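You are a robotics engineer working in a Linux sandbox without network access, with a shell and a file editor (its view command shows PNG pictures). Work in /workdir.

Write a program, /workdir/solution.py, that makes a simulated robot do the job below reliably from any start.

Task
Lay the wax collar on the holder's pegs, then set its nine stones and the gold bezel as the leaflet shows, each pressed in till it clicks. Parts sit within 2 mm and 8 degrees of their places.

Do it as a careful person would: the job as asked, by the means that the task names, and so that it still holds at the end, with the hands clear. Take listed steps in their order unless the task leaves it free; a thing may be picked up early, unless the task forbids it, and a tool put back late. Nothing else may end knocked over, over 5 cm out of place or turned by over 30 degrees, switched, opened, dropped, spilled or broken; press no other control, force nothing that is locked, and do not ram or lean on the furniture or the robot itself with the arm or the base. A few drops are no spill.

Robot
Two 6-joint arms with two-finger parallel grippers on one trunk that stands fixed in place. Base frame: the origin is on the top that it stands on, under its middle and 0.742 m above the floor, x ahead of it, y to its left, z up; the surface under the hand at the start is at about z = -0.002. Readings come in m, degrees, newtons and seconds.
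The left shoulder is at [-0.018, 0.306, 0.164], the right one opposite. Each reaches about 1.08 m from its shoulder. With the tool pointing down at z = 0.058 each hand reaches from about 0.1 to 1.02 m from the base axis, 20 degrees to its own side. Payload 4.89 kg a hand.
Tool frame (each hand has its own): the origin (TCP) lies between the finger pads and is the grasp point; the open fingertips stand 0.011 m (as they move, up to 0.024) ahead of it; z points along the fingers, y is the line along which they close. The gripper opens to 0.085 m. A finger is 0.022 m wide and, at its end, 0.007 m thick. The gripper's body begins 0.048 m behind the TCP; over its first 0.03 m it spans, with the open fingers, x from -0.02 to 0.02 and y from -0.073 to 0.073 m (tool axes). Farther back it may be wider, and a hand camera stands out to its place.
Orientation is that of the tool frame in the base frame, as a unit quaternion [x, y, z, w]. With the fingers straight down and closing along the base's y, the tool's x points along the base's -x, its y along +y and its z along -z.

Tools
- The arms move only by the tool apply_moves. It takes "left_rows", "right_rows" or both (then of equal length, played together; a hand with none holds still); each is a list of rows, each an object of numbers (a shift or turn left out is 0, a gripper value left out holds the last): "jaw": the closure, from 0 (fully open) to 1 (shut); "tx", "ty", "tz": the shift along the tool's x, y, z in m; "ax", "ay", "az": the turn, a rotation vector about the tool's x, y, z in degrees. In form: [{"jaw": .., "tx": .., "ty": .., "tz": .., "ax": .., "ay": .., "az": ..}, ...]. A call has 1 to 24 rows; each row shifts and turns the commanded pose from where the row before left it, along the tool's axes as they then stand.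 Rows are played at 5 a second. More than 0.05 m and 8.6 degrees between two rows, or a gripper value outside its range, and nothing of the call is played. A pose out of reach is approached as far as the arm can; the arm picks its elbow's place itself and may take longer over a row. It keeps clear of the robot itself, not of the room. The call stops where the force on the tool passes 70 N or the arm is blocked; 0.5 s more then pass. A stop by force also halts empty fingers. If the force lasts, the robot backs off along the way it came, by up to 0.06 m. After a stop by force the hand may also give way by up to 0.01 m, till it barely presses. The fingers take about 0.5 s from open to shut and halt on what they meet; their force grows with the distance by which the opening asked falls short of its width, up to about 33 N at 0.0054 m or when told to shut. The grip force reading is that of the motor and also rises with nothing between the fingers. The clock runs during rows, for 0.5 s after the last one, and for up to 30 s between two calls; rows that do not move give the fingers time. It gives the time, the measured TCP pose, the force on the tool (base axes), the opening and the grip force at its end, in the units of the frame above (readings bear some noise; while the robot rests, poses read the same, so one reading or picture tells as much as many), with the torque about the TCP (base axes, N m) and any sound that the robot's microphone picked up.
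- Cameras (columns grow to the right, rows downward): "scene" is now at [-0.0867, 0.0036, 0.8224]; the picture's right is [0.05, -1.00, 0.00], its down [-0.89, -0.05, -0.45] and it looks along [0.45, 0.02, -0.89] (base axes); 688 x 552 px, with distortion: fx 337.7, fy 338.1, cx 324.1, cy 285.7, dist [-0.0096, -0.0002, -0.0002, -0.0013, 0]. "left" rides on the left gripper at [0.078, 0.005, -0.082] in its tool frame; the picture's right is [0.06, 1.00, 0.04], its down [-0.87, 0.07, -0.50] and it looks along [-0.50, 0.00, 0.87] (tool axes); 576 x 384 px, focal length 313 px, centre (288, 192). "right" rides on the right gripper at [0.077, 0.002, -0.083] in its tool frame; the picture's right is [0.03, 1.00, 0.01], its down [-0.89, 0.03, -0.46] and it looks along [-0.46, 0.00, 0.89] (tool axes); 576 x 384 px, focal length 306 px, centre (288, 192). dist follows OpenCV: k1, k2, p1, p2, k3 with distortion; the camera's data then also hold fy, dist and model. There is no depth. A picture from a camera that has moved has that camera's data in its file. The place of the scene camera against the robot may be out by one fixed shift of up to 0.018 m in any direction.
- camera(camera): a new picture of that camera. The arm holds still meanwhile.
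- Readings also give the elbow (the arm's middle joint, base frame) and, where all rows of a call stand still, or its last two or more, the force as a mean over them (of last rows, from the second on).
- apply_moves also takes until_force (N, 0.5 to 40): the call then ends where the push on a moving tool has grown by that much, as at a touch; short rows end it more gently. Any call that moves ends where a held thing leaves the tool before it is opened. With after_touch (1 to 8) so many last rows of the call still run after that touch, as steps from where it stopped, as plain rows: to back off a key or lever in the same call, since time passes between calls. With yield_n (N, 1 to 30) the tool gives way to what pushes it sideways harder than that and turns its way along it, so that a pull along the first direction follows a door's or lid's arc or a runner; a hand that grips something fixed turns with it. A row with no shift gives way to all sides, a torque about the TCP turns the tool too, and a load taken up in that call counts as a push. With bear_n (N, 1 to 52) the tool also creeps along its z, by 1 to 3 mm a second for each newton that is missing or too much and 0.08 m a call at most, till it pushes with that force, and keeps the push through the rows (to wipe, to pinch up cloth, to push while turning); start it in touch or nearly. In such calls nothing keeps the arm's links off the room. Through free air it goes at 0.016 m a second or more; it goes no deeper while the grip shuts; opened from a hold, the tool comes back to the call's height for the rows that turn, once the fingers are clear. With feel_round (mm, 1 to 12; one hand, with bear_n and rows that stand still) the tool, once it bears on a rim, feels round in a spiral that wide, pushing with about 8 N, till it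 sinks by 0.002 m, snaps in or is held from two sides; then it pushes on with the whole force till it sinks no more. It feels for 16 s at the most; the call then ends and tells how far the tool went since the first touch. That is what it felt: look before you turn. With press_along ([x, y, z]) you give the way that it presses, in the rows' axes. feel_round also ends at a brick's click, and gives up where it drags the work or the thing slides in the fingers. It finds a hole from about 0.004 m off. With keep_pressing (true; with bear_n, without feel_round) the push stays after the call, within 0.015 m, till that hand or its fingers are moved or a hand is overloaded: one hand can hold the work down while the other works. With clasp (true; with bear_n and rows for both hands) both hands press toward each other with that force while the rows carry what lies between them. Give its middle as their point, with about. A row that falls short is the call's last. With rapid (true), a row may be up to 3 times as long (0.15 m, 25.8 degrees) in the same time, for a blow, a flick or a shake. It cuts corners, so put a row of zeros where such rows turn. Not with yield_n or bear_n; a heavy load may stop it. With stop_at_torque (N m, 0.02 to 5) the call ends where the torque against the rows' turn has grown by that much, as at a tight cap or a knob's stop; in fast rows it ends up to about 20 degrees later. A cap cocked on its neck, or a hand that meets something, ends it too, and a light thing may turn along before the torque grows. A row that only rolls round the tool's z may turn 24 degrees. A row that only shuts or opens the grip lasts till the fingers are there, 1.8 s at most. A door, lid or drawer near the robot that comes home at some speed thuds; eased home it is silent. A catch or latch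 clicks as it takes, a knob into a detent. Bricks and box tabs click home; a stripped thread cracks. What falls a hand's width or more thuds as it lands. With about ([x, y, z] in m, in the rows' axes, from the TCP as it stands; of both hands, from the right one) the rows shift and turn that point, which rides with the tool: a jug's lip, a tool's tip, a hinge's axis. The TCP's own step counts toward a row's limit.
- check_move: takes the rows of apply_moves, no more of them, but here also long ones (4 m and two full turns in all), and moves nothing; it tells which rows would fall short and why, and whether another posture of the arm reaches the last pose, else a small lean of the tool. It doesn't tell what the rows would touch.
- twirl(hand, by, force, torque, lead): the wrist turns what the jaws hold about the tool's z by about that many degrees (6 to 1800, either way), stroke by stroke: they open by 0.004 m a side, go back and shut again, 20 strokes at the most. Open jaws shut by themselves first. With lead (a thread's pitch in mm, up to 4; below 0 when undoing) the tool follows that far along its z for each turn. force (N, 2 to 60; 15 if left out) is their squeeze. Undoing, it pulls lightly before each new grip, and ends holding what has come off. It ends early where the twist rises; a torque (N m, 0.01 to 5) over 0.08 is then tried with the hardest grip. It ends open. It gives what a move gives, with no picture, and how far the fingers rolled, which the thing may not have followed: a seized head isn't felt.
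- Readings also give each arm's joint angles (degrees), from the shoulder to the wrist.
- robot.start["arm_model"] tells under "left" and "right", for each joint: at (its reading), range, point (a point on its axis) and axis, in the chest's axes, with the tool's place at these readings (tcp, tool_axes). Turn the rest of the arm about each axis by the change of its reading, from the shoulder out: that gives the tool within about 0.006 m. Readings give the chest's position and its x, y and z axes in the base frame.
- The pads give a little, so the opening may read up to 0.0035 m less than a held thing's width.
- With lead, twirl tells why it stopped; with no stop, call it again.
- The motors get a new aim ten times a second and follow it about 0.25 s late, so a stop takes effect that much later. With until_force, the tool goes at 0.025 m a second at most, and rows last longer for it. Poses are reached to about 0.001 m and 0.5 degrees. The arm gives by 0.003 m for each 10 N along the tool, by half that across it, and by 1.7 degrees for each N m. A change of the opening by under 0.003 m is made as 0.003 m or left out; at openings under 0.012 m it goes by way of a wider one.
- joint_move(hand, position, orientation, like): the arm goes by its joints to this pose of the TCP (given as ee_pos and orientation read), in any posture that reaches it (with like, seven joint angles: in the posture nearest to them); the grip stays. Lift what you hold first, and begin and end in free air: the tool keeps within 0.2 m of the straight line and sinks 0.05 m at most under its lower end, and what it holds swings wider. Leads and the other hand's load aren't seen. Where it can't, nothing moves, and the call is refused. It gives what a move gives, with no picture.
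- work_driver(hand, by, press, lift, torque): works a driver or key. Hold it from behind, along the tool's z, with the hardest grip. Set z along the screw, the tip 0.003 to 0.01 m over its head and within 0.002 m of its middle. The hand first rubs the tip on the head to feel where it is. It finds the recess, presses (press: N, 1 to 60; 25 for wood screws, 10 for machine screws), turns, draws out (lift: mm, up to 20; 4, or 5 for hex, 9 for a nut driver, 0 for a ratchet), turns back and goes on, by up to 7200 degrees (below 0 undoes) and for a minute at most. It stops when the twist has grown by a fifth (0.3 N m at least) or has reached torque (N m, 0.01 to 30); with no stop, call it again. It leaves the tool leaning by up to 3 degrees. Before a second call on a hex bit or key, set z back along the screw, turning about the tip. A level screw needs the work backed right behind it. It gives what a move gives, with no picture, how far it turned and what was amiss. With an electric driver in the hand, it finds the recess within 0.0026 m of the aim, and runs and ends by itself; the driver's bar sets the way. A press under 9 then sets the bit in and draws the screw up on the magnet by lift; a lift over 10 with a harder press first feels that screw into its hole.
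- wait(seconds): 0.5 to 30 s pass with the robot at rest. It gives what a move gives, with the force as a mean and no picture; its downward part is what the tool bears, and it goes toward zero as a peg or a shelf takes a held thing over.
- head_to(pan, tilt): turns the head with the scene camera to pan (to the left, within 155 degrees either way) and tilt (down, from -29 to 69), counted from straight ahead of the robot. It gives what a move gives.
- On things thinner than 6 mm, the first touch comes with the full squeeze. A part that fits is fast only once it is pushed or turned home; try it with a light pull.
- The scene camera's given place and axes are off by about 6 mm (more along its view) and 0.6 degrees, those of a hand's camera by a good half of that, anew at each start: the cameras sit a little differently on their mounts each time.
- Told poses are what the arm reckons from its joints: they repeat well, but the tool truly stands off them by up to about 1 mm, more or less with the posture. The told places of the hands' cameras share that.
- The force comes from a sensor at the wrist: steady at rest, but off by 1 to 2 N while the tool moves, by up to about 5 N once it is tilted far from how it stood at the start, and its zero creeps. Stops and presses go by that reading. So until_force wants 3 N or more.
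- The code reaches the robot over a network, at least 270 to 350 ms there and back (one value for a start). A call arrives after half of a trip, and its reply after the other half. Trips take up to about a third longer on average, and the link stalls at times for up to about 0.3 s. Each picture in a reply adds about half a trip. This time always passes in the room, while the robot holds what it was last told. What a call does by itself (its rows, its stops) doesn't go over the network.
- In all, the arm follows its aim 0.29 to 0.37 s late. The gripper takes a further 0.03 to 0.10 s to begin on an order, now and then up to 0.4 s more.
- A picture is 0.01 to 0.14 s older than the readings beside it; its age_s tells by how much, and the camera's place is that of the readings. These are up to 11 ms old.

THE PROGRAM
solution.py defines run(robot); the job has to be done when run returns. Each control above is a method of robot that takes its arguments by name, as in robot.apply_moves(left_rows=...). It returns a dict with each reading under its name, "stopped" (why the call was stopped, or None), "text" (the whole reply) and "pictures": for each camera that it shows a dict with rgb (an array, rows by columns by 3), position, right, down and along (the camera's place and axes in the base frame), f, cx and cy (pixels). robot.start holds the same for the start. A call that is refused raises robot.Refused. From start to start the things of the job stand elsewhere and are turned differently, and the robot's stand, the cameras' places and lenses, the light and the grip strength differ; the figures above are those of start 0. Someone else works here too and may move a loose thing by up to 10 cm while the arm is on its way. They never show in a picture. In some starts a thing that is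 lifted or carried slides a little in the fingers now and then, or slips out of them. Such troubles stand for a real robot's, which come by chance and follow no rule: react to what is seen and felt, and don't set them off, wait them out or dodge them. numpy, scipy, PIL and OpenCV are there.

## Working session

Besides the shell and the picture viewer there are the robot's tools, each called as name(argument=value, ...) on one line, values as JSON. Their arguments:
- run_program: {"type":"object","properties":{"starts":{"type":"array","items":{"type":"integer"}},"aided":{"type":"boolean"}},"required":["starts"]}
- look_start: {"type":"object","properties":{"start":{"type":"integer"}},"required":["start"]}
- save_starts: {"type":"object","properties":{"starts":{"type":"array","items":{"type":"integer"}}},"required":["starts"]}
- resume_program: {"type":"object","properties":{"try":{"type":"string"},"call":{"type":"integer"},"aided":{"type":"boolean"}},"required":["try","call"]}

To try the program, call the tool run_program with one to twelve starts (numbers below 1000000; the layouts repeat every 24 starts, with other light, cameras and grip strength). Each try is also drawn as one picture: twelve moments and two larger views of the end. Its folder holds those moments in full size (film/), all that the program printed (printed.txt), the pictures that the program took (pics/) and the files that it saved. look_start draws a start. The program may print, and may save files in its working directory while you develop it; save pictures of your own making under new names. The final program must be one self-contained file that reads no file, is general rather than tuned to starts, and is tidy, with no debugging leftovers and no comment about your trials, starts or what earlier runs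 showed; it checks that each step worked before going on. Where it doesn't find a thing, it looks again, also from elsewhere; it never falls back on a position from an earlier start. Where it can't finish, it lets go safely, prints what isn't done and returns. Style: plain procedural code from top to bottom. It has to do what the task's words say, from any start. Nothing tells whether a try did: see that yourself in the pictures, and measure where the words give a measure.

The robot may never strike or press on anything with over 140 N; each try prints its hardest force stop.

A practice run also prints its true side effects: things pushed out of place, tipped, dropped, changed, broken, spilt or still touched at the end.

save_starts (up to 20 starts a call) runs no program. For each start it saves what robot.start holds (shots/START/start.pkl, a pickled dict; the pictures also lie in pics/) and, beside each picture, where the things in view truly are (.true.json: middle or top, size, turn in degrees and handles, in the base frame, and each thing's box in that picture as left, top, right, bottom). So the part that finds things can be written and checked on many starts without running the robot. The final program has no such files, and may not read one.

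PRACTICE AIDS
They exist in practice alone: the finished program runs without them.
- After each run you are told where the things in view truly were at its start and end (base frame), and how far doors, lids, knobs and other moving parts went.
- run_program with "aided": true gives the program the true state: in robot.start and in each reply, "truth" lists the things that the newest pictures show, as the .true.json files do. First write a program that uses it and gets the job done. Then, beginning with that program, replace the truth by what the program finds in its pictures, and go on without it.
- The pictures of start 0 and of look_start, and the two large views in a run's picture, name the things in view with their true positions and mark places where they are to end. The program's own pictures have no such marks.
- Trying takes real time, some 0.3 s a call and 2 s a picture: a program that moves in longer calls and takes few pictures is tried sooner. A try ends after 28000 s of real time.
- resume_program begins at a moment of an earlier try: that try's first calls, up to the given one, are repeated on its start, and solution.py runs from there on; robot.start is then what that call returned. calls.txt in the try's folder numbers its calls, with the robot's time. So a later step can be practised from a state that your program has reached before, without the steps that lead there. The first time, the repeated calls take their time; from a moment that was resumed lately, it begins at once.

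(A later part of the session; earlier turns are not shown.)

```bash
cd /workdir/src; cat 4_see.py 5_fit.py
```

```text
# ---------------------------------------------------------------- pictures

def view_of(hand, picture, tool, opening, other_tool):
    """A picture with its camera, and a mask of where the robot isn't in it."""
    axes = np.array([picture[name] for name in ('right', 'down', 'along')]).T
    rgb = np.asarray(picture['rgb'], np.float32)
    view = dict(hand=hand, rgb=rgb, tool=tool, f=picture['f'], centre=np.array([picture['cx'], picture['cy']]) - 0.5,
                told=pose(np.array(picture['position']) * 1000, Rotation.from_matrix(axes).as_matrix()),
                smooth=cv2.GaussianBlur(rgb, (0, 0), 1.0), free=np.ones(rgb.shape[:2], np.float32))
    for box in finger_boxes(opening, 1.5):
        cover(view['free'], view, apply(tool, box))
    upper, _ = arm_balls(hand, tool) or (POLE, None)
    for *place, radius in np.vstack([POLE, upper, *(arm_balls(OTHER[hand], other_tool) or ())]):
        cover(view['free'], view, place + 1.15 * radius * BALL)
    return view


BALL = unit(np.array([[x, y, z] for x in (-1, 0, 1) for y in (-1, 0, 1) for z in (-1, 0, 1)], float))


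def camera_of(view):
    return view['told'] @ BODY['mount'][view['hand']]


def pixels(view, seen):
    """Where points that are given in the camera's frame lie in the picture."""
    return np.clip(seen[..., :2] / np.maximum(seen[..., 2:], 1e-3) * view['f'] + view['centre'], -9999, 9999)


def project(view, points):
    return pixels(view, apply(inverse(camera_of(view)), points))


def sample(image, places):
    """The image at these pixel places; zero outside it."""
    grid = np.asarray(places, np.float32).reshape(len(places), -1, 2)
    return cv2.remap(image, grid, None, cv2.INTER_LINEAR).reshape(places.shape[:-1] + image.shape[2:])


def cover(mask, view, points):
    """Blanks in a mask what the hull of these points hides."""
    seen = apply(inverse(camera_of(view)), points)
    if seen[:, 2].min() > 5:
        cv2.fillConvexPoly(mask, cv2.convexHull(np.rint(pixels(view, seen)).astype(np.int32)), 0)


def hue_of(rgb):
    """The logs of red and of blue over green; grey is zero."""
    logs = np.log(rgb + 6)
    return logs[..., ::2] - logs[..., 1:2]


TABLE_RGB = np.array([85, 103, 113], np.float32)
TABLE_HUE = hue_of(TABLE_RGB)


def white_balance(views):
    """The gains that turn the commonest colour into the table's."""
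    colours = np.vstack([view['smooth'][::4, ::4][view['free'][::4, ::4] > 0] for view in views])
    hues = hue_of(colours)
    counts, edges, _ = np.histogram2d(*hues.T, 100, [[-1, 1], [-1, 1]])
    peak = np.unravel_index(cv2.GaussianBlur(counts, (0, 0), 1.5).argmax(), counts.shape)
    return TABLE_RGB / np.median(colours[length(hues - edges[list(peak)] - 0.01) < 0.06], axis=0)


def colours_at(view, points):
    """At these points the hue, the log of the brightness against the table's, and whether they are seen."""
    places = project(view, points)
    rgb = sample(view['smooth'], places) * BODY['gains'][view['hand']]
    light = np.log((rgb.mean(axis=-1) + 6) / (TABLE_RGB.mean() + 6))
    return hue_of(rgb), light, sample(view['free'], places) > 0.99


def behind_leaflet(view, points):
    """Which of these points the leaflet hides."""
    eye = camera_of(view)[:3, 3]
    corners = np.array([[x, y, z] for x, z in ((-0.005, 0), (0.23, 0.66), (0.47, 0)) for y in (-0.51, 0.51)])
    corners = apply(ROOM['leaflet'], corners * ROOM['leaflet width'])
    level = points[..., 2].mean()
    shadow = eye + (corners - eye) * (eye[2] - level) / np.maximum(eye[2] - corners[:, 2:], 10)
    outline = cv2.convexHull(shadow[:, :2].astype(np.float32))[:, 0]
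    inward = (np.roll(outline, -1, axis=0) - outline) @ [[0, 1], [-1, 0]]
    return (points[..., :2] @ inward.T > (outline * inward).sum(axis=1)).all(axis=-1)


def likeness(hue, wanted, strictness=1.5):
    """From 0 for grey and other colours to 1 for the wanted colour."""
    along = hue @ wanted
    across = hue @ (-wanted[1], wanted[0])
    return np.clip((along - strictness * np.abs(across)) / np.dot(wanted, wanted), 0, 1)


def looks_blue(hue, _):
    return length(hue - TABLE_HUE) < 0.12


def looks_bare(hue, light):
    """The table's blue, or the dark grey of the flat plates on it."""
    return looks_blue(hue, light) | ((length(hue - TABLE_HUE / 4) < 0.2) & (light < -0.25))


def looks_white(hue, light):
    return (length(hue - (0.03, -0.05)) < 0.17) & (light > -0.25)


# ---------------------------------------------------------------- the map of the table

MAP_CELL = 2.0
MAP = np.dstack(np.meshgrid(np.arange(-90, 810, MAP_CELL), np.arange(-720, 720, MAP_CELL), [0.0], indexing='ij'))


def map_value(values, points):
    cells = np.rint((points[..., :2] - MAP[0, 0, :2]) / MAP_CELL).astype(int)
    cells = np.clip(cells, 0, np.array(values.shape) - 1)
    return values[cells[..., 0], cells[..., 1]]


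def level(height):
    """The map's points at this height over the table."""
    return MAP + (ROOM['table'] + height) * UP


def mosaic(views, points, measure, leaflet_hides=True):
    """The mean of measure(hue, light) at these points, over the views that show them."""
    total = count = 0
    for view in views:
        hue, light, seen = colours_at(view, points)
        if leaflet_hides:
            seen &= ~behind_leaflet(view, points)
        total, count = total + measure(hue, light) * seen, count + seen
    return (total / np.maximum(count, 1)).astype(np.float32)


def best_match(values, outside, radius, yaws, height):
    """Finds a shape on the map, given the distance of points from it. Gives its contrast and its pose."""
    steps = np.arange(-radius // MAP_CELL, 1 - (-radius // MAP_CELL)) * MAP_CELL
    patch = np.dstack(np.meshgrid(steps, steps, [0.0], indexing='ij'))
    best = (-np.inf, None)
    for yaw in yaws:
        distance = outside(patch @ turn(z=yaw))
        inner, rim = distance < 0, (distance > 0) & (distance < 12)
        scores = cv2.filter2D(values, -1, inner / inner.sum() - rim / rim.sum(), borderType=cv2.BORDER_CONSTANT)
        cell = np.unravel_index(scores.argmax(), scores.shape)
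        if scores[cell] > best[0]:
            best = (scores[cell], pose(MAP[cell] + (ROOM['table'] + height) * UP, turn(z=yaw)))
    return best


def find_leaflet(views):
    """Finds the leaflet by the long white edge of its near foot, within the table's outline."""
    def outside(points):
        return np.where((np.abs(points[..., 1]) < 170) & (points[..., 0] < 18), -points[..., 0], np.inf)

    def papery(hue, light):
        return 0.5 * looks_white(hue, light) + 0.5 * ~looks_bare(hue, light)

    blue = cv2.erode((mosaic(views, level(0), looks_blue, False) > 0.6).astype(np.uint8), disc(60 / MAP_CELL))
    paper = mosaic(views, level(0), papery, False) * cv2.fillConvexPoly(blue, cv2.convexHull(cv2.findNonZero(blue)), 1)
    contrast, foot = best_match(paper, outside, 180, np.arange(-40.0, 41.0), 0)
    if contrast < 0.45:
        return False
    along = np.arange(-400, 401)
    face = np.array([[(z / 2.75, y, z) for y in along] for z in range(6, 60, 3)])
    filled = mosaic(views, apply(foot, face), looks_bare, False).mean(axis=0) < 0.45
    runs, _ = ndimage.label(ndimage.binary_closing(filled, np.ones(15)) | (np.abs(along) < 100))
    ends = along[runs == runs[400]][[0, -1]]
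    ROOM['leaflet'], ROOM['leaflet width'] = foot @ pose((0, ends.mean(), 0)), np.ptp(ends) + 4.0
    return True


def spot_holder(views):
    """The holder's rough pose: the wooden board, turned so that its reddish bed lies right."""
    def outside(points):
        return box_distance([np.abs(points[..., k]) - BOARD_HALF[k] * ROOM['scale'] for k in (0, 1)])

    top = BOARD_HEIGHT + BED_HEIGHT
    wood = mosaic(views, level(BOARD_HEIGHT), lambda hue, _: likeness(hue, (0.25, -0.35), 0.5))
    contrast, middle = best_match(wood, outside, 150, np.arange(0, 180, 3.0), top)
    red = mosaic(views, level(top), lambda hue, _: hue[..., 0])
    bed = ARC_RADIUS * ROOM['scale'] * radial(np.linspace(-80, 80, 40))
    ways = [middle @ pose(axes=turn(z=yaw)) @ pose((0, -BOARD_MIDDLE[1] * ROOM['scale'], 0)) for yaw in (0, 180)]
    return max(ways, key=lambda way: map_value(red, apply(way, bed)).mean()) if contrast > 0.5 else None


def collar_half_width(angles):
    share = (np.asarray(angles) / COLLAR_ANGLE) ** 2
    return 18.3 - 11.7 * share + 2.0 * share ** 2


def spot_collar(views, height=16):
    """The collar's rough pose, from its green crescent."""
    def outside(points):
        x, y = points[..., 0] / ROOM['scale'], points[..., 1] / ROOM['scale'] - 55
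        angle = np.abs(np.degrees(np.arctan2(x, -y)))
        across = np.abs(np.hypot(x, y) - ARC_RADIUS) - collar_half_width(np.minimum(angle, 85))
        return np.maximum(across, 1.5 * (angle - 85))

    green = mosaic(views, level(height), lambda hue, _: likeness(hue, (-0.45, -0.22), 0.8))
    contrast, middle = best_match(green, outside, 120, np.arange(0, 360, 3.0), height)
    return middle @ pose((0, 55 * ROOM['scale'], 0)) if contrast > 0.3 else None


def disc(diameter):
    return cv2.getStructuringElement(cv2.MORPH_ELLIPSE, (int(diameter) | 1,) * 2)


def table_corner():
    """The pose of the table's far left corner."""
    patches, _ = ndimage.label(ROOM['open'] > 10)
    top = MAP[patches == 1 + np.bincount(patches.ravel())[1:].argmax()]
    axes = min((turn(z=yaw) for yaw in np.arange(-15, 15, 0.5)),
               key=lambda axes: (top @ axes[:, 0]).max() - top.mean(axis=0) @ axes[:, 0] + np.ptp(top @ axes[:, 1]) / 2)
    return pose(axes=axes) @ pose((top @ axes).max(axis=0) + (10, 10, 0))


def map_clutter(views):
    """Maps the distance from whatever else may be bulky: from wide patches of table that are hidden or unseen."""
    bulky = mosaic(views, level(0), lambda hue, light: ~looks_bare(hue, light)) > 0.6
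    bulky |= mosaic(views, level(0), lambda hue, light: 1, False) == 0
    bulky &= holder_distance(level(0)) > 25
    known = [(ROOM['collar rest'], 130), ((0, 0), 100), (HUB, 140), (HUB * (1, -1, 1), 140)]
    for middle, radius in known:
        bulky &= length(MAP[..., :2] - middle[:2]) > radius
    bulky = cv2.morphologyEx(bulky.astype(np.uint8), cv2.MORPH_CLOSE, disc(40 / MAP_CELL))
    bulky = cv2.morphologyEx(bulky, cv2.MORPH_OPEN, disc(56 / MAP_CELL)) > 0
    bulky[-1] = True
    blue = mosaic(views, level(0), looks_blue)
    ROOM['open'] = ndimage.distance_transform_edt(ndimage.median_filter(blue, 3) > 0.6) * MAP_CELL
    ROOM['corner'] = table_corner()
    ROOM['clutter'] = (ndimage.distance_transform_edt(~bulky) - ndimage.distance_transform_edt(bulky)) * MAP_CELL


def woodiness(views, points):
    """From 0 to 1, how well the colour at these points agrees with that of the holder's board."""
    def measure(hand):
        return lambda hue, _: np.clip(1.8 - length((hue - BODY['wood'][hand]) / (0.05, 0.1)), 0, 1)

    return np.max([mosaic([view for view in views if view['hand'] == hand], points, measure(hand))
                   for hand in {view['hand'] for view in views}], axis=0)


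def around(values, radius):
    """For each cell the values on a circle round it, sorted."""
    shifts = np.rint(radius * radial(np.arange(0, 360, 30))[:, :2]).astype(int)
    return np.sort([np.roll(values, shift, (0, 1)) for shift in shifts], axis=0)


def spot_parts(views, name, points):
    """The places on a grid of points where something of this part's colour and size lies, the likeliest first."""
    def colour(hue, light):
        if part['hue'] is None:
            return light + 1 - 2.5 * np.clip(length(hue) - 0.08, 0, 0.4)
        return likeness(hue, part['hue'], 1.0 if part['dome'] else 0.5)

    part = PARTS[name]
    cell = (points[0, 1, 1] - points[0, 0, 1]) / ROOM['scale']
    small, large = np.array(part['half']) / cell
    wooden = woodiness(views, points)
    values = mosaic(views, points, colour) * (1 - wooden)
    outside = around(cv2.GaussianBlur(values, (0, 0), 1.5 / cell), 1.15 * large + 6 / cell)[-4]
    scores = cv2.GaussianBlur(values, (0, 0), 0.45 * small) - outside
    if not part['dome']:
        ring = around(cv2.dilate(values, disc(5 / cell)), (small + large) / 2 - 1.4 / cell)[1:7].mean(axis=0)
        ring = cv2.GaussianBlur(ring - np.maximum(outside, cv2.blur(values, (3, 3))), (0, 0), 1.5 / cell)
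        scores = np.maximum(ring, scores / 2)
    bare = np.maximum(mosaic(views, points, looks_bare), holder_distance(points) < 7)
    scores *= around(0.4 + 0.6 * bare, 1.15 * large + 6 / cell)[3:9].mean(axis=0)
    peaks = (scores == cv2.dilate(scores, disc(3 * large))) & (scores > 0.12)
    peaks &= (map_value(ROOM['clutter'], points) > -6) & ((tab_distance(points) > 3.5) | bool(part['hue']))
    return sorted(zip(scores[peaks].tolist(), points[peaks]), key=lambda found: -found[0])


# ---------------------------------------------------------------- fitting outlines to pictures
#
# An outline function gives, for an eye in the thing's own frame, pieces of the thing's outline:
# points, their tangents, points that show the thing's colour, and how much mere shading counts.

def polygon_edges(corners, spacing, ends=0.04):
    """Points along an anticlockwise line through corners, with their tangents and outward normals."""
    points, tangents = [], []
    for start, end in zip(corners, corners[1:]):
        count = max(1, round(length(end - start) / spacing))
        shares = ends + (1 - 2 * ends) * (np.arange(count) + 0.5) / count
        points.append(start + shares[:, None] * (end - start))
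        tangents.append(np.tile(unit(end - start), (count, 1)))
    return np.vstack(points), np.vstack(tangents), np.cross(np.vstack(tangents), UP)


def bed_edges():
    arc = radial(np.linspace(-BED_ANGLE, BED_ANGLE, 60))
    return polygon_edges(np.vstack([BED_OUTER * arc, BED_INNER * arc[::-1], BED_OUTER * arc[:1]]), 5)


def board_edges():
    corners = BOARD_MIDDLE + BOARD_HALF * np.array([(-1, -1), (1, -1), (1, 1), (-1, 1), (-1, -1)])
    return polygon_edges(np.c_[corners, np.full(5, -BED_HEIGHT)], 7)


def collar_edges():
    angles = np.linspace(-COLLAR_ANGLE + 1, COLLAR_ANGLE - 1, 75)
    width = collar_half_width(angles)[:, None]
    lines = [(ARC_RADIUS + width) * radial(angles), ((ARC_RADIUS - width) * radial(angles))[::-1]]
    lines += [peg + EYELET_RADIUS * radial(np.linspace(62, 298, 17) - 10 * np.sign(peg[0])) for peg in PEGS]
    return [np.vstack(column) for column in zip(*(polygon_edges(line, 5) for line in lines))]


BED_EDGES, BOARD_EDGES, COLLAR_EDGES = bed_edges(), board_edges(), collar_edges()


def rounded_outline(edges, eye, thickness, rounding):
    """Where the line of sight grazes a plate with rounded edges."""
    points, _, normals = edges
    slant, steep = unit(np.c_[((eye - points) * normals).sum(axis=1), eye[2] - points[:, 2]]).T[..., None]
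    drop = np.where(slant > 0, thickness - rounding, rounding) + rounding * slant
    return points + rounding * (steep - 1) * normals - drop * UP


def holder_outline(eye):
    points, tangents, normals = BED_EDGES
    slant = ((eye - points) * normals).sum(axis=1) / eye[2]
    sharp = (slant < 0) | (slant > 0.2)
    bed = (points[sharp], tangents[sharp], points, 1.0)
    points, tangents, normals = BOARD_EDGES
    return [bed, (rounded_outline(BOARD_EDGES, eye, BOARD_HEIGHT, BOARD_ROUNDING), tangents, points - 6 * normals, 0.15)]


def collar_outline(eye):
    points, tangents, normals = COLLAR_EDGES
    return [(rounded_outline(COLLAR_EDGES, eye, COLLAR_THICKNESS, COLLAR_ROUNDING), tangents, points - 2 * normals, 0.15)]


def part_corners(name):
    """Points whose hull is the part."""
    part = PARTS[name]
    ring = radial(np.arange(0, 360, 9))
    if part['repeat'] == 90:
        ring = np.array([(x * a, y * b, 0) for x in (1, -1) for y in (1, -1) for a, b in ((1, 0.8), (0.8, 1))])
    ring = ring * (*part['half'], 0)
    return np.vstack([ring] + [ring * np.cos(rise) + (part['wall'] + part['dome'] * np.sin(rise)) * UP
                               for rise in (0, 0.4, 0.8, 1.2)])


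def part_outline(name, lying):
    """The outline function of a part that lies about so. The plates that the arms stand on may hide its foot."""
    def outline(eye):
        along = unit(corners.mean(axis=0) - eye)
        right = np.linalg.svd(along[None])[2][1]
        flat = (corners - eye) @ np.c_[right, np.cross(right, along)] / ((corners - eye) @ along)[:, None]
        hull = cv2.convexHull(flat.astype(np.float32), returnPoints=False)[:, 0]
        hull = np.r_[hull, hull[0]]
        way = np.r_[0, np.cumsum(length(np.diff(flat[hull], axis=0)))]
        points, ahead = (np.stack([np.interp((np.arange(48) + start) / 48 * way[-1], way, axis)
                                   for axis in corners[hull].T], axis=1) for start in (0.5, 0.55))
        return [(points, unit(ahead - points), inner, 0.4)]

    x, y, z = apply(lying, part_corners(name) * ROOM['scale']).T
    hidden = np.maximum(-z, 0) * (np.maximum(np.abs(x - HUB[0]), np.abs(np.abs(y) + HUB[1])) < PLATE_HALF)
    corners = part_corners(name) + np.outer(hidden / ROOM['scale'], lying[2, :3])
    inner = corners * (0.6, 0.6, 1) if PARTS[name]['dome'] else corners[40:80] * (0.91, 0.91, 0.9)
    return outline


def find_edges(view, places, normals, own, shading, reach):
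    """Along each outward normal, where the thing's own colour gives way to another, and how sharply."""
    offsets = np.arange(-reach - 2, reach + 2.1, 0.5)
    lines = places[:, None] + offsets[:, None] * normals[:, None]
    aside = (normals @ [[0, 1], [-1, 0]])[:, None]
    profiles = np.mean([sample(view['rgb'], lines + k * aside) for k in (-1.5, -0.5, 0.5, 1.5)], axis=0)
    unshaded = profiles @ (np.eye(3) - (1 - shading) * np.outer(own, own))
    slopes = 2 * length(ndimage.gaussian_filter1d(unshaded, 1.5, axis=1, order=1, mode='nearest'))
    foreign = length(unit(profiles + 3) - own)
    best = (slopes[:, 4:-4] * np.clip(foreign[:, 8:] - foreign[:, :-8] + 0.06, 0.02, 0.4)).argmax(axis=1) + 4
    for _ in range(2):
        best = np.clip(best + np.argmax([slopes[np.arange(len(best)), best + k] for k in (-1, 0, 1)], axis=0) - 1, 4, len(offsets) - 5)
    before, peak, after = (slopes[np.arange(len(best)), best + k] for k in (-1, 0, 1))
    shift = np.clip(0.25 * (before - after) / np.minimum(before - 2 * peak + after, -1e-9), -0.5, 0.5)
    return offsets[best] + shift, np.where(peak >= np.maximum(before, after), peak, 0)


def match_outline(view, outline, to_camera, reach):
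    """For the outline's points in view: the points, their edges in the picture, the normals, and which are sharp."""
    matches = []
    for points, tangents, inner, shading in outline(np.linalg.inv(to_camera)[:3, 3]):
        places, ahead, inner = (pixels(view, apply(to_camera, p)) for p in (points, points + 0.1 * tangents, inner))
        normals = unit(ahead - places) @ [[0, 1], [-1, 0]]
        colours = unit(np.vstack([sample(view['rgb'], inner)[sample(view['free'], inner) > 0.99], np.ones(3)]))
        own = unit(np.median(colours[np.ptp(colours, axis=1) >= np.median(np.ptp(colours, axis=1))], axis=0))
        offsets, strengths = find_edges(view, places, normals, own, shading, reach)
        seen = np.minimum(*(sample(view['free'], places + k * normals) for k in (-2, 2))) > 0.99
        matches.append([column[seen] for column in
                        (points, places + offsets[:, None] * normals, normals, strengths > 1.0)])
    return [np.concatenate(column) for column in zip(*matches)]


def fit_outline(views, outline, guess, freedom, reaches=(6, 4, 3, 2, 2), pivot=np.zeros(3)):
    """Moves a thing from its guessed pose till its outline lies on the edges in the views.

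    freedom holds the spread allowed to its shift (3) and its turn about pivot (3), and may go on with
    that of the scale (1) and of the camera's place on its mount (6). Each picture may also be off by
    a part of a pixel. The result's 'match' is the share of the outline that lies on an edge.
    """
    def moved(x):
        return guess @ pose(pivot) @ step_pose(x) @ pose(-pivot)

    def to_camera(k, x):
        size = np.diag([ROOM['scale'] + x[6]] * 3 + [1])
        return inverse(camera_of(views[k]) @ step_pose(x[7:])) @ moved(x) @ size

    def misses(x):
        return np.concatenate([((pixels(views[k], apply(to_camera(k, x), points)) + x[13 + 2 * k:15 + 2 * k] - edges)
                                * normals).sum(axis=1) for k, (points, edges, normals, _) in enumerate(matches)])

    spread = np.r_[freedom, np.zeros(13 - len(freedom)), np.full(2 * len(views), 0.4)]
    basis = np.diag(spread)[spread > 0]
    amounts = np.zeros(len(basis))
    for reach in reaches:
        x = amounts @ basis
        matches = [match_outline(view, outline, to_camera(k, x), reach) for k, view in enumerate(views)]
        sharp = np.concatenate([match[3] for match in matches])
        before = left = misses(x)
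        slopes = np.stack([(misses(x + 0.001 * row) - before) / 0.001 for row in basis], axis=1)
        for softness in (reach, reach / 2, reach / 4, reach / 5):
            weighted = slopes.T * 3 * sharp / (1 + (left / softness) ** 2)
            change = np.linalg.solve(weighted @ slopes + np.eye(len(basis)), -weighted @ before - amounts)
            left = before + slopes @ change
        amounts = amounts + change
    x = amounts @ basis
    return dict(pose=moved(x), scale=ROOM['scale'] + x[6], mount=step_pose(x[7:]),
                match=(sharp * np.exp(-left ** 2)).sum() / max(len(left), 12 * len(views)))
```

```bash
cd /workdir/src; cat 6_look.py
```

```text
# ---------------------------------------------------------------- looking for things

def take_view(hand):
    picture = BODY['robot'].camera(camera=hand)['pictures'][hand]
    view = view_of(hand, picture, tool_now(hand), opening_now(hand), tool_now(OTHER[hand]))
    BODY['camera'][hand] = inverse(view['tool']) @ camera_of(view)
    return view


def use_hand(hand):
    if not park(OTHER[hand]):
        raise RuntimeError(f'the {OTHER[hand]} arm cannot be taken out of the way')
    BODY['working'] = hand


def look_at(hand, point, distance, yaw, pitch, earlier=()):
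    """A view of a point, taken as nearly as there is room for from this distance and way; None if there is none.

    It avoids looking through the holder, or from the same side as an earlier view.
    """
    def cost(change):
        back = -pointing_down(yaw + change[1], pitch + change[2]) @ BODY['camera'][hand][:3, :3] @ SIGHT
        hidden = 3 - holder_distance(point + np.outer((14, 22, 30), back), hand).min()
        alike = sum(length(unit(camera_of(view)[:3, 3] - point) - back) < 0.45 for view in earlier)
        return np.abs(change) @ (1, 1, 4) + 30 * max(hidden, 0) + 250 * alike

    use_hand(hand)
    if opening_now(hand) > 3:
        open_to(hand, 0)
    changes = [(more, turned, leaned) for more in (0, 35, 80, 150) for turned in range(-180, 180, 20)
               for leaned in (0, -15, 15, -30, 30)]
    tries = 0
    for more, turned, leaned in sorted(changes, key=cost):
        sight = apply(BODY['camera'][hand], np.outer(np.linspace(0, distance + more, 8), SIGHT))
        axes = pointing_down(yaw + turned, pitch + leaned)
        goal = pose(point - axes @ sight[-1], axes)
        if goal[2, 3] > ROOM['table'] + 60 and fits(hand, goal, 0, [sight[:-2]]):
            if travel(hand, goal):
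                return take_view(hand)
            tries += 1
            if tries > 12:
                break
    return None


def sweep(count):
    """Views of the whole table by both hands. They are taken from other places each time."""
    views = []
    for hand in (BODY['working'], OTHER[BODY['working']]):
        use_hand(hand)
        open_to(hand, 0 if count % 2 else FULL_OPENING)
        for x, y, z, pitch in ((340, 150, 260, 3), (420, 350, 340, 8), (340, 330, 250, 35), (290, 130, 250, 38)):
            axes = pointing_down(SIDE[hand] * (0, 35, -35)[count % 3], pitch)
            goals = [pose((x, -SIDE[hand] * (y - inward), z), axes) for inward in (0, 40, 80, 130)]
            if any(fits(hand, goal, opening_now(hand)) and travel(hand, goal) for goal in goals):
                views.append(take_view(hand))
    return views


def survey():
    """Finds the leaflet, the holder and the collar roughly, and maps the rest. Gives the collar's pose."""
    views = []
    for count in range(3):
        views += sweep(count)
        for hand in SIDE:
            BODY['gains'][hand] = white_balance([view for view in views if view['hand'] == hand])
        if find_leaflet(views):
            holder, collar = spot_holder(views), spot_collar(views)
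            if holder is not None and collar is not None:
                ROOM['holder'] = {hand: holder for hand in SIDE}
                ROOM['collar rest'], ROOM['survey'] = apply(collar, (0, -55, 0)), views
                map_clutter(views)
                return collar
    raise RuntimeError('the leaflet, the holder or the collar is nowhere to be seen')


def measure_holder(hand):
    """Measures the holder as this hand knows it, and with it its size and how the hand's camera truly sits."""
    views = []
    for offset in (0, 30, -30):
        holder = ROOM['holder'][hand]
        for along, distance, yaw, pitch in ((-70, 175, -80, 35), (70, 170, -80, -5), (0, 200, -60, 42),
                                            (0, 270, 0, -12), (-70, 170, 80, -5), (70, 175, 80, 35)):
            view = look_at(hand, apply(holder, (along, -55, 0)), distance, yaw_of(holder) + 90 + yaw + offset, pitch)
            views += [view] if view else []
        if len(views) < 5:
            continue
        fit = fit_outline(views, holder_outline, holder, (8, 8, 8, 0, 0, 4, 0.04, 2, 2, 6, 0.4, 0.4, 0.4),
                          (16, 14, 12, 10, 8, 6, 4, 3, 2, 2, 2))
        if fit['match'] > 0.75:
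            BODY['mount'][hand] = BODY['mount'][hand] @ fit['mount']
            ROOM['holder'][hand], ROOM['scale'] = fit['pose'], fit['scale']
            ROOM['table'] = fit['pose'][2, 3] - (BED_HEIGHT + BOARD_HEIGHT) * fit['scale']
            board = apply(fit['pose'], patch_round((0, -30, -BED_HEIGHT), 25))
            colours = [colours_at(view, board) for view in views]
            BODY['wood'][hand] = np.median(np.vstack([hue[seen] for hue, _, seen in colours]), axis=0)
            return views
    raise RuntimeError('the holder could not be measured')


def locate_collar(hand, rough):
    """The collar's pose from two close views of where it was; None if they don't show it well."""
    middle = apply(rough, (0, -55, 0))
    yaw = wrapped(yaw_of(rough) - yaw_of(tool_now(hand)), 180) + yaw_of(tool_now(hand))
    views = list(filter(None, (look_at(hand, middle, 200, yaw + turned, -3) for turned in (-70, 70))))
    if not views:
        return None
    guesses = [rough, spot_collar(views, rough[2, 3] - ROOM['table'])]
    results = [fit_outline(views, collar_outline, guess, (8, 8, 8, 6, 6, 5), (12, 10, 8, 6, 4, 3, 2, 2),
                           np.array([0, -65, 0])) for guess in guesses if guess is not None]
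    best = max(results, key=lambda fit: fit['match'])
    return best['pose'] if best['match'] > 0.6 else None


def resting_level(points):
    """These points, set to about the height of a stone's middle that lies there."""
    points = points * (1, 1, 0) + ROOM['table'] * UP
    tops = np.array([BOARD_HEIGHT, BOARD_HEIGHT + BED_HEIGHT + COLLAR_THICKNESS]) * ROOM['scale']
    ground = np.max([top * (holder_distance(points + (top - 1) * UP) < 0) for top in tops], axis=0)
    return points + (np.maximum(ground, 2.5) + 5)[..., None] * UP


def worth_a_look(name, place):
    """Whether this is neither where the part has been looked for in vain nor where a stone is set."""
    known = ROOM['ruled out'][name] + (list(ROOM['set'].values()) if PARTS[name]['dome'] else [])
    return all(length((place - other)[:2]) > 9 for other in known)


def note_sightings(views, names, points):
    """Adds to the places where loose parts seem to lie. What looks white on the holder is mostly glare."""
    points = resting_level(points)
    for name in names:
        for score, place in spot_parts(views, name, points)[:12]:
            if PARTS[name]['hue'] is None and holder_distance(place) < 8:
                score = min(score, 0.3 + score / 10)
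            if worth_a_look(name, place):
                ROOM['sightings'][name] = [sighting for sighting in ROOM['sightings'][name]
                                           if length((place - sighting[1])[:2]) > 12] + [(score, place)]


def look_there_first(name, place):
    """Notes that a part has come to lie near this place. It goes before its twin, since it may be in the way."""
    ROOM['ruled out'][name] = [known for known in ROOM['ruled out'][name] if length(known - place) > 120]
    ROOM['sightings'][name] = [(min(score, 0.45), other) for score, other in ROOM['sightings'][name]] + [(9.0, place)]


def patch_round(place, radius):
    steps = np.arange(-radius, radius, 1.0)
    return np.dstack(np.meshgrid(steps, steps, [0.0], indexing='ij')) + place


def middle_of(name):
    return PARTS[name]['wall'] * 0.6 * ROOM['scale'] * UP


def turned_over(name, lying):
    return lying @ pose(PARTS[name]['wall'] * ROOM['scale'] * UP, turn(x=180))


def beads_on_top(views, name, lying):
    """Of the two poses in which the bezel has this outline, the one that agrees with where its beads are seen."""
    sides = lying, turned_over(name, lying)
    view, side = max(((view, side) for view in views for side in (0, 1)),
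                     key=lambda way: unit(apply(inverse(sides[way[1]]), camera_of(way[0])[:3, 3]))[2])
    ring = radial(np.arange(0, 360, 3)) * (*np.subtract(PARTS[name]['half'], 1.5), 0)
    ring = apply(sides[side], (ring + (PARTS[name]['wall'] + BEAD_HEIGHT) * UP) * ROOM['scale'])
    ripples = np.abs(np.fft.rfft(np.log(sample(view['rgb'], project(view, ring))[:, 0] + 6))) / len(ring)
    return sides[side if length(ripples[BEADS - 2:BEADS + 3]) > 0.017 else 1 - side]


def doming(views, name, lying):
    """How unevenly a stone's upper face shines in each view: over 1 for its dome, under 1 for its flat foot."""
    part = PARTS[name]
    face = patch_round((0.5, 0.5, 0), 10).reshape(-1, 3) / 10
    face = 0.72 * face[length(face) < 1] * (*part['half'], 0)
    points = apply(lying, (face + part['wall'] * (lying[2, 2] > 0) * UP) * ROOM['scale'])
    light = np.log([sample(cv2.GaussianBlur(view['rgb'], (0, 0), 0.7), project(view, points)).mean(axis=1) + 6
                    for view in views]).T
    even = (face + UP) @ np.linalg.lstsq(face + UP, light, rcond=None)[0]
    return (light - even).std(axis=0) / (0.055 if part['hue'] else 0.022)


def shows_colour(views, name, lying):
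    """Whether the views show the part's own colour where it would be in this pose."""
    part, rings = PARTS[name], np.split(part_corners(name) * ROOM['scale'], 5)
    points = apply(lying, np.vstack(rings[1:4]) * (0.7, 0.7, 0.85) if part['dome'] else rings[1] * (0.91, 0.91, 0.9))
    hues = np.array([np.median(colours_at(view, points)[0], axis=0) for view in views])
    return likeness(hues, part['hue'], 1.0).mean() > 0.3 if part['hue'] else length(hues).max() < 0.24


def fit_part(views, name, guess, leeway):
    """Fits a part that may tilt by about leeway from the guess. Where its colour isn't seen, nothing matches."""
    freedom = (3, 3, 3, leeway, leeway, 30 * bool(PARTS[name]['repeat']))
    fit = fit_outline(views, part_outline(name, guess), guess, freedom, (8, 6, 4, 3, 2, 2), middle_of(name))
    return dict(fit, leeway=leeway, match=fit['match'] * shows_colour(views, name, fit['pose']))


def locate_part(views, name, place):
    """Fits a part that the first view shows at this place: lying flat there, unless another pose fits much better."""
    def best(middles, turns, leeway):
        guesses = [pose(middle, turn(z=yaw) @ turn(y=tilt)) @ pose(-middle_of(name))
                   for middle in middles for yaw, tilt in turns]
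        return max((fit_part(views, name, guess, leeway) for guess in guesses), key=lambda fit: fit['match'])

    turns = list(product(range(0, PARTS[name]['repeat'] or 1, 30), (0, 180)))
    flat = best([place], turns, 0)
    if flat['match'] > 0.9:
        return flat
    sight = place - camera_of(views[0])[:3, 3]
    other = best(place + np.outer(ROOM['table'] + np.arange(5, 40, 6.2) - place[2], sight / sight[2]), turns, 0)
    if other['match'] > flat['match'] + 0.1:
        flat = other
    turns = [(yaw, tilt) for tilt, every in ((25, 90), (90, 45), (140, 90)) for yaw in range(0, 360, every)]
    tipped = best([place, apply(flat['pose'], middle_of(name))], turns, 25)
    unlikely = abs(tipped['pose'][2, 2]) > 0.87 and holder_distance(place) > 15
    clearly = tipped['match'] > max(flat['match'] + (0.2 if unlikely else 0.08), other['match'] + 0.04)
    return tipped if clearly and 9 < tilt_of(tipped['pose']) < 171 else flat


def right_way_up(views, name, fit):
    """The part's pose. Its outline hardly tells which face is up, but its beads or its shine do."""
    lying = fit['pose']
    if not PARTS[name]['dome']:
        return beads_on_top(views, name, lying)
    if lying[2, 2] * np.sign(np.median(doming(views, name, lying)) - 1) > -0.5:
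        return lying
    return fit_part(views, name, turned_over(name, lying), fit['leeway'])['pose']


def hand_for(place):
    """The hand that has the most room to take something there; the working one if it has enough."""
    def merit(hand):
        upright, *leaning = (sum(fits(hand, pose(place, pointing_down(yaw, pitch)) @ pose((0, 0, -24)), 20, room=-10)
                                 for yaw in range(0, 360, 30)) for pitch in (0, -25, 25, 52))
        failures = sum(length(place - other) < 25 for other in BODY['out of reach'][hand])
        return -failures, min(upright, 9), sum(leaning) * (upright < 9), hand == BODY['working']

    return max(SIDE, key=merit)


def check_sighting(name, place):
    """Looks closely at a place. Gives the hand, the part's pose and the view from above, or None."""
    def spots_in(view):
        return [spot for _, spot in spot_parts([view], name, resting_level(patch_round(place, 70)))
                if length((spot - place)[:2]) < 30 and worth_a_look(name, spot)]

    hand = hand_for(place)
    above = look_at(hand, place, 170, yaw_of(tool_now(hand)), 15)
    if above is None:
        return None
    views, spots, yaw = [above], spots_in(above), yaw_of(above['tool'])
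    if not spots:
        # From above, a flat face may mirror the lamp and show none of its colour.
        views[:0] = filter(None, [look_at(hand, place, 170, yaw + 45, -15, views)])
        spots = spots_in(views[0])
    if spots:
        fit = dict(match=0.0)
        for turned, pitch in ((0, -25), (90, -20), (180, -20)):
            views += filter(None, [look_at(hand, spots[0], 165, yaw + turned, pitch, views)])
            newest = locate_part(views, name, spots[0])
            fit = fit if newest['match'] < 0.6 < fit['match'] else newest
            shine = doming(views, name, fit['pose']) if PARTS[name]['dome'] else [1]
            if len(views) > 1 and (fit['match'] < 0.4 or fit['match'] > 0.7 and not min(shine) < 1 < max(shine)):
                break
        if fit['match'] > 0.55 and worth_a_look(name, apply(fit['pose'], middle_of(name))):
            return hand, right_way_up(views, name, fit), above
    ROOM['ruled out'][name].append(spots[0] if spots else place)
    views += filter(None, [look_at(hand, place, 280, yaw + 90, 15)])
    note_sightings(views, [name], patch_round(place, 190))
    return None


def find_part(name):
    """Checks the likeliest places for a loose part, and searches the table anew when there is none left."""
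    for count, least in enumerate((0.25, 0.2, 0.15, 0.12)):
        if count == 2:
            ROOM['ruled out'][name].clear()
        if count:
            views = sweep(count)
            map_clutter(ROOM['survey'] + views)
            for some in [[view] for view in views] + [views]:
                note_sightings(some, [name], MAP)
        for _ in range(8):
            sightings = ROOM['sightings'][name]
            sightings.sort(key=lambda sighting: sighting[0])
            if sightings and sightings[-1][0] > least:
                found = check_sighting(name, sightings.pop()[1])
                if found:
                    return found
    return None
```

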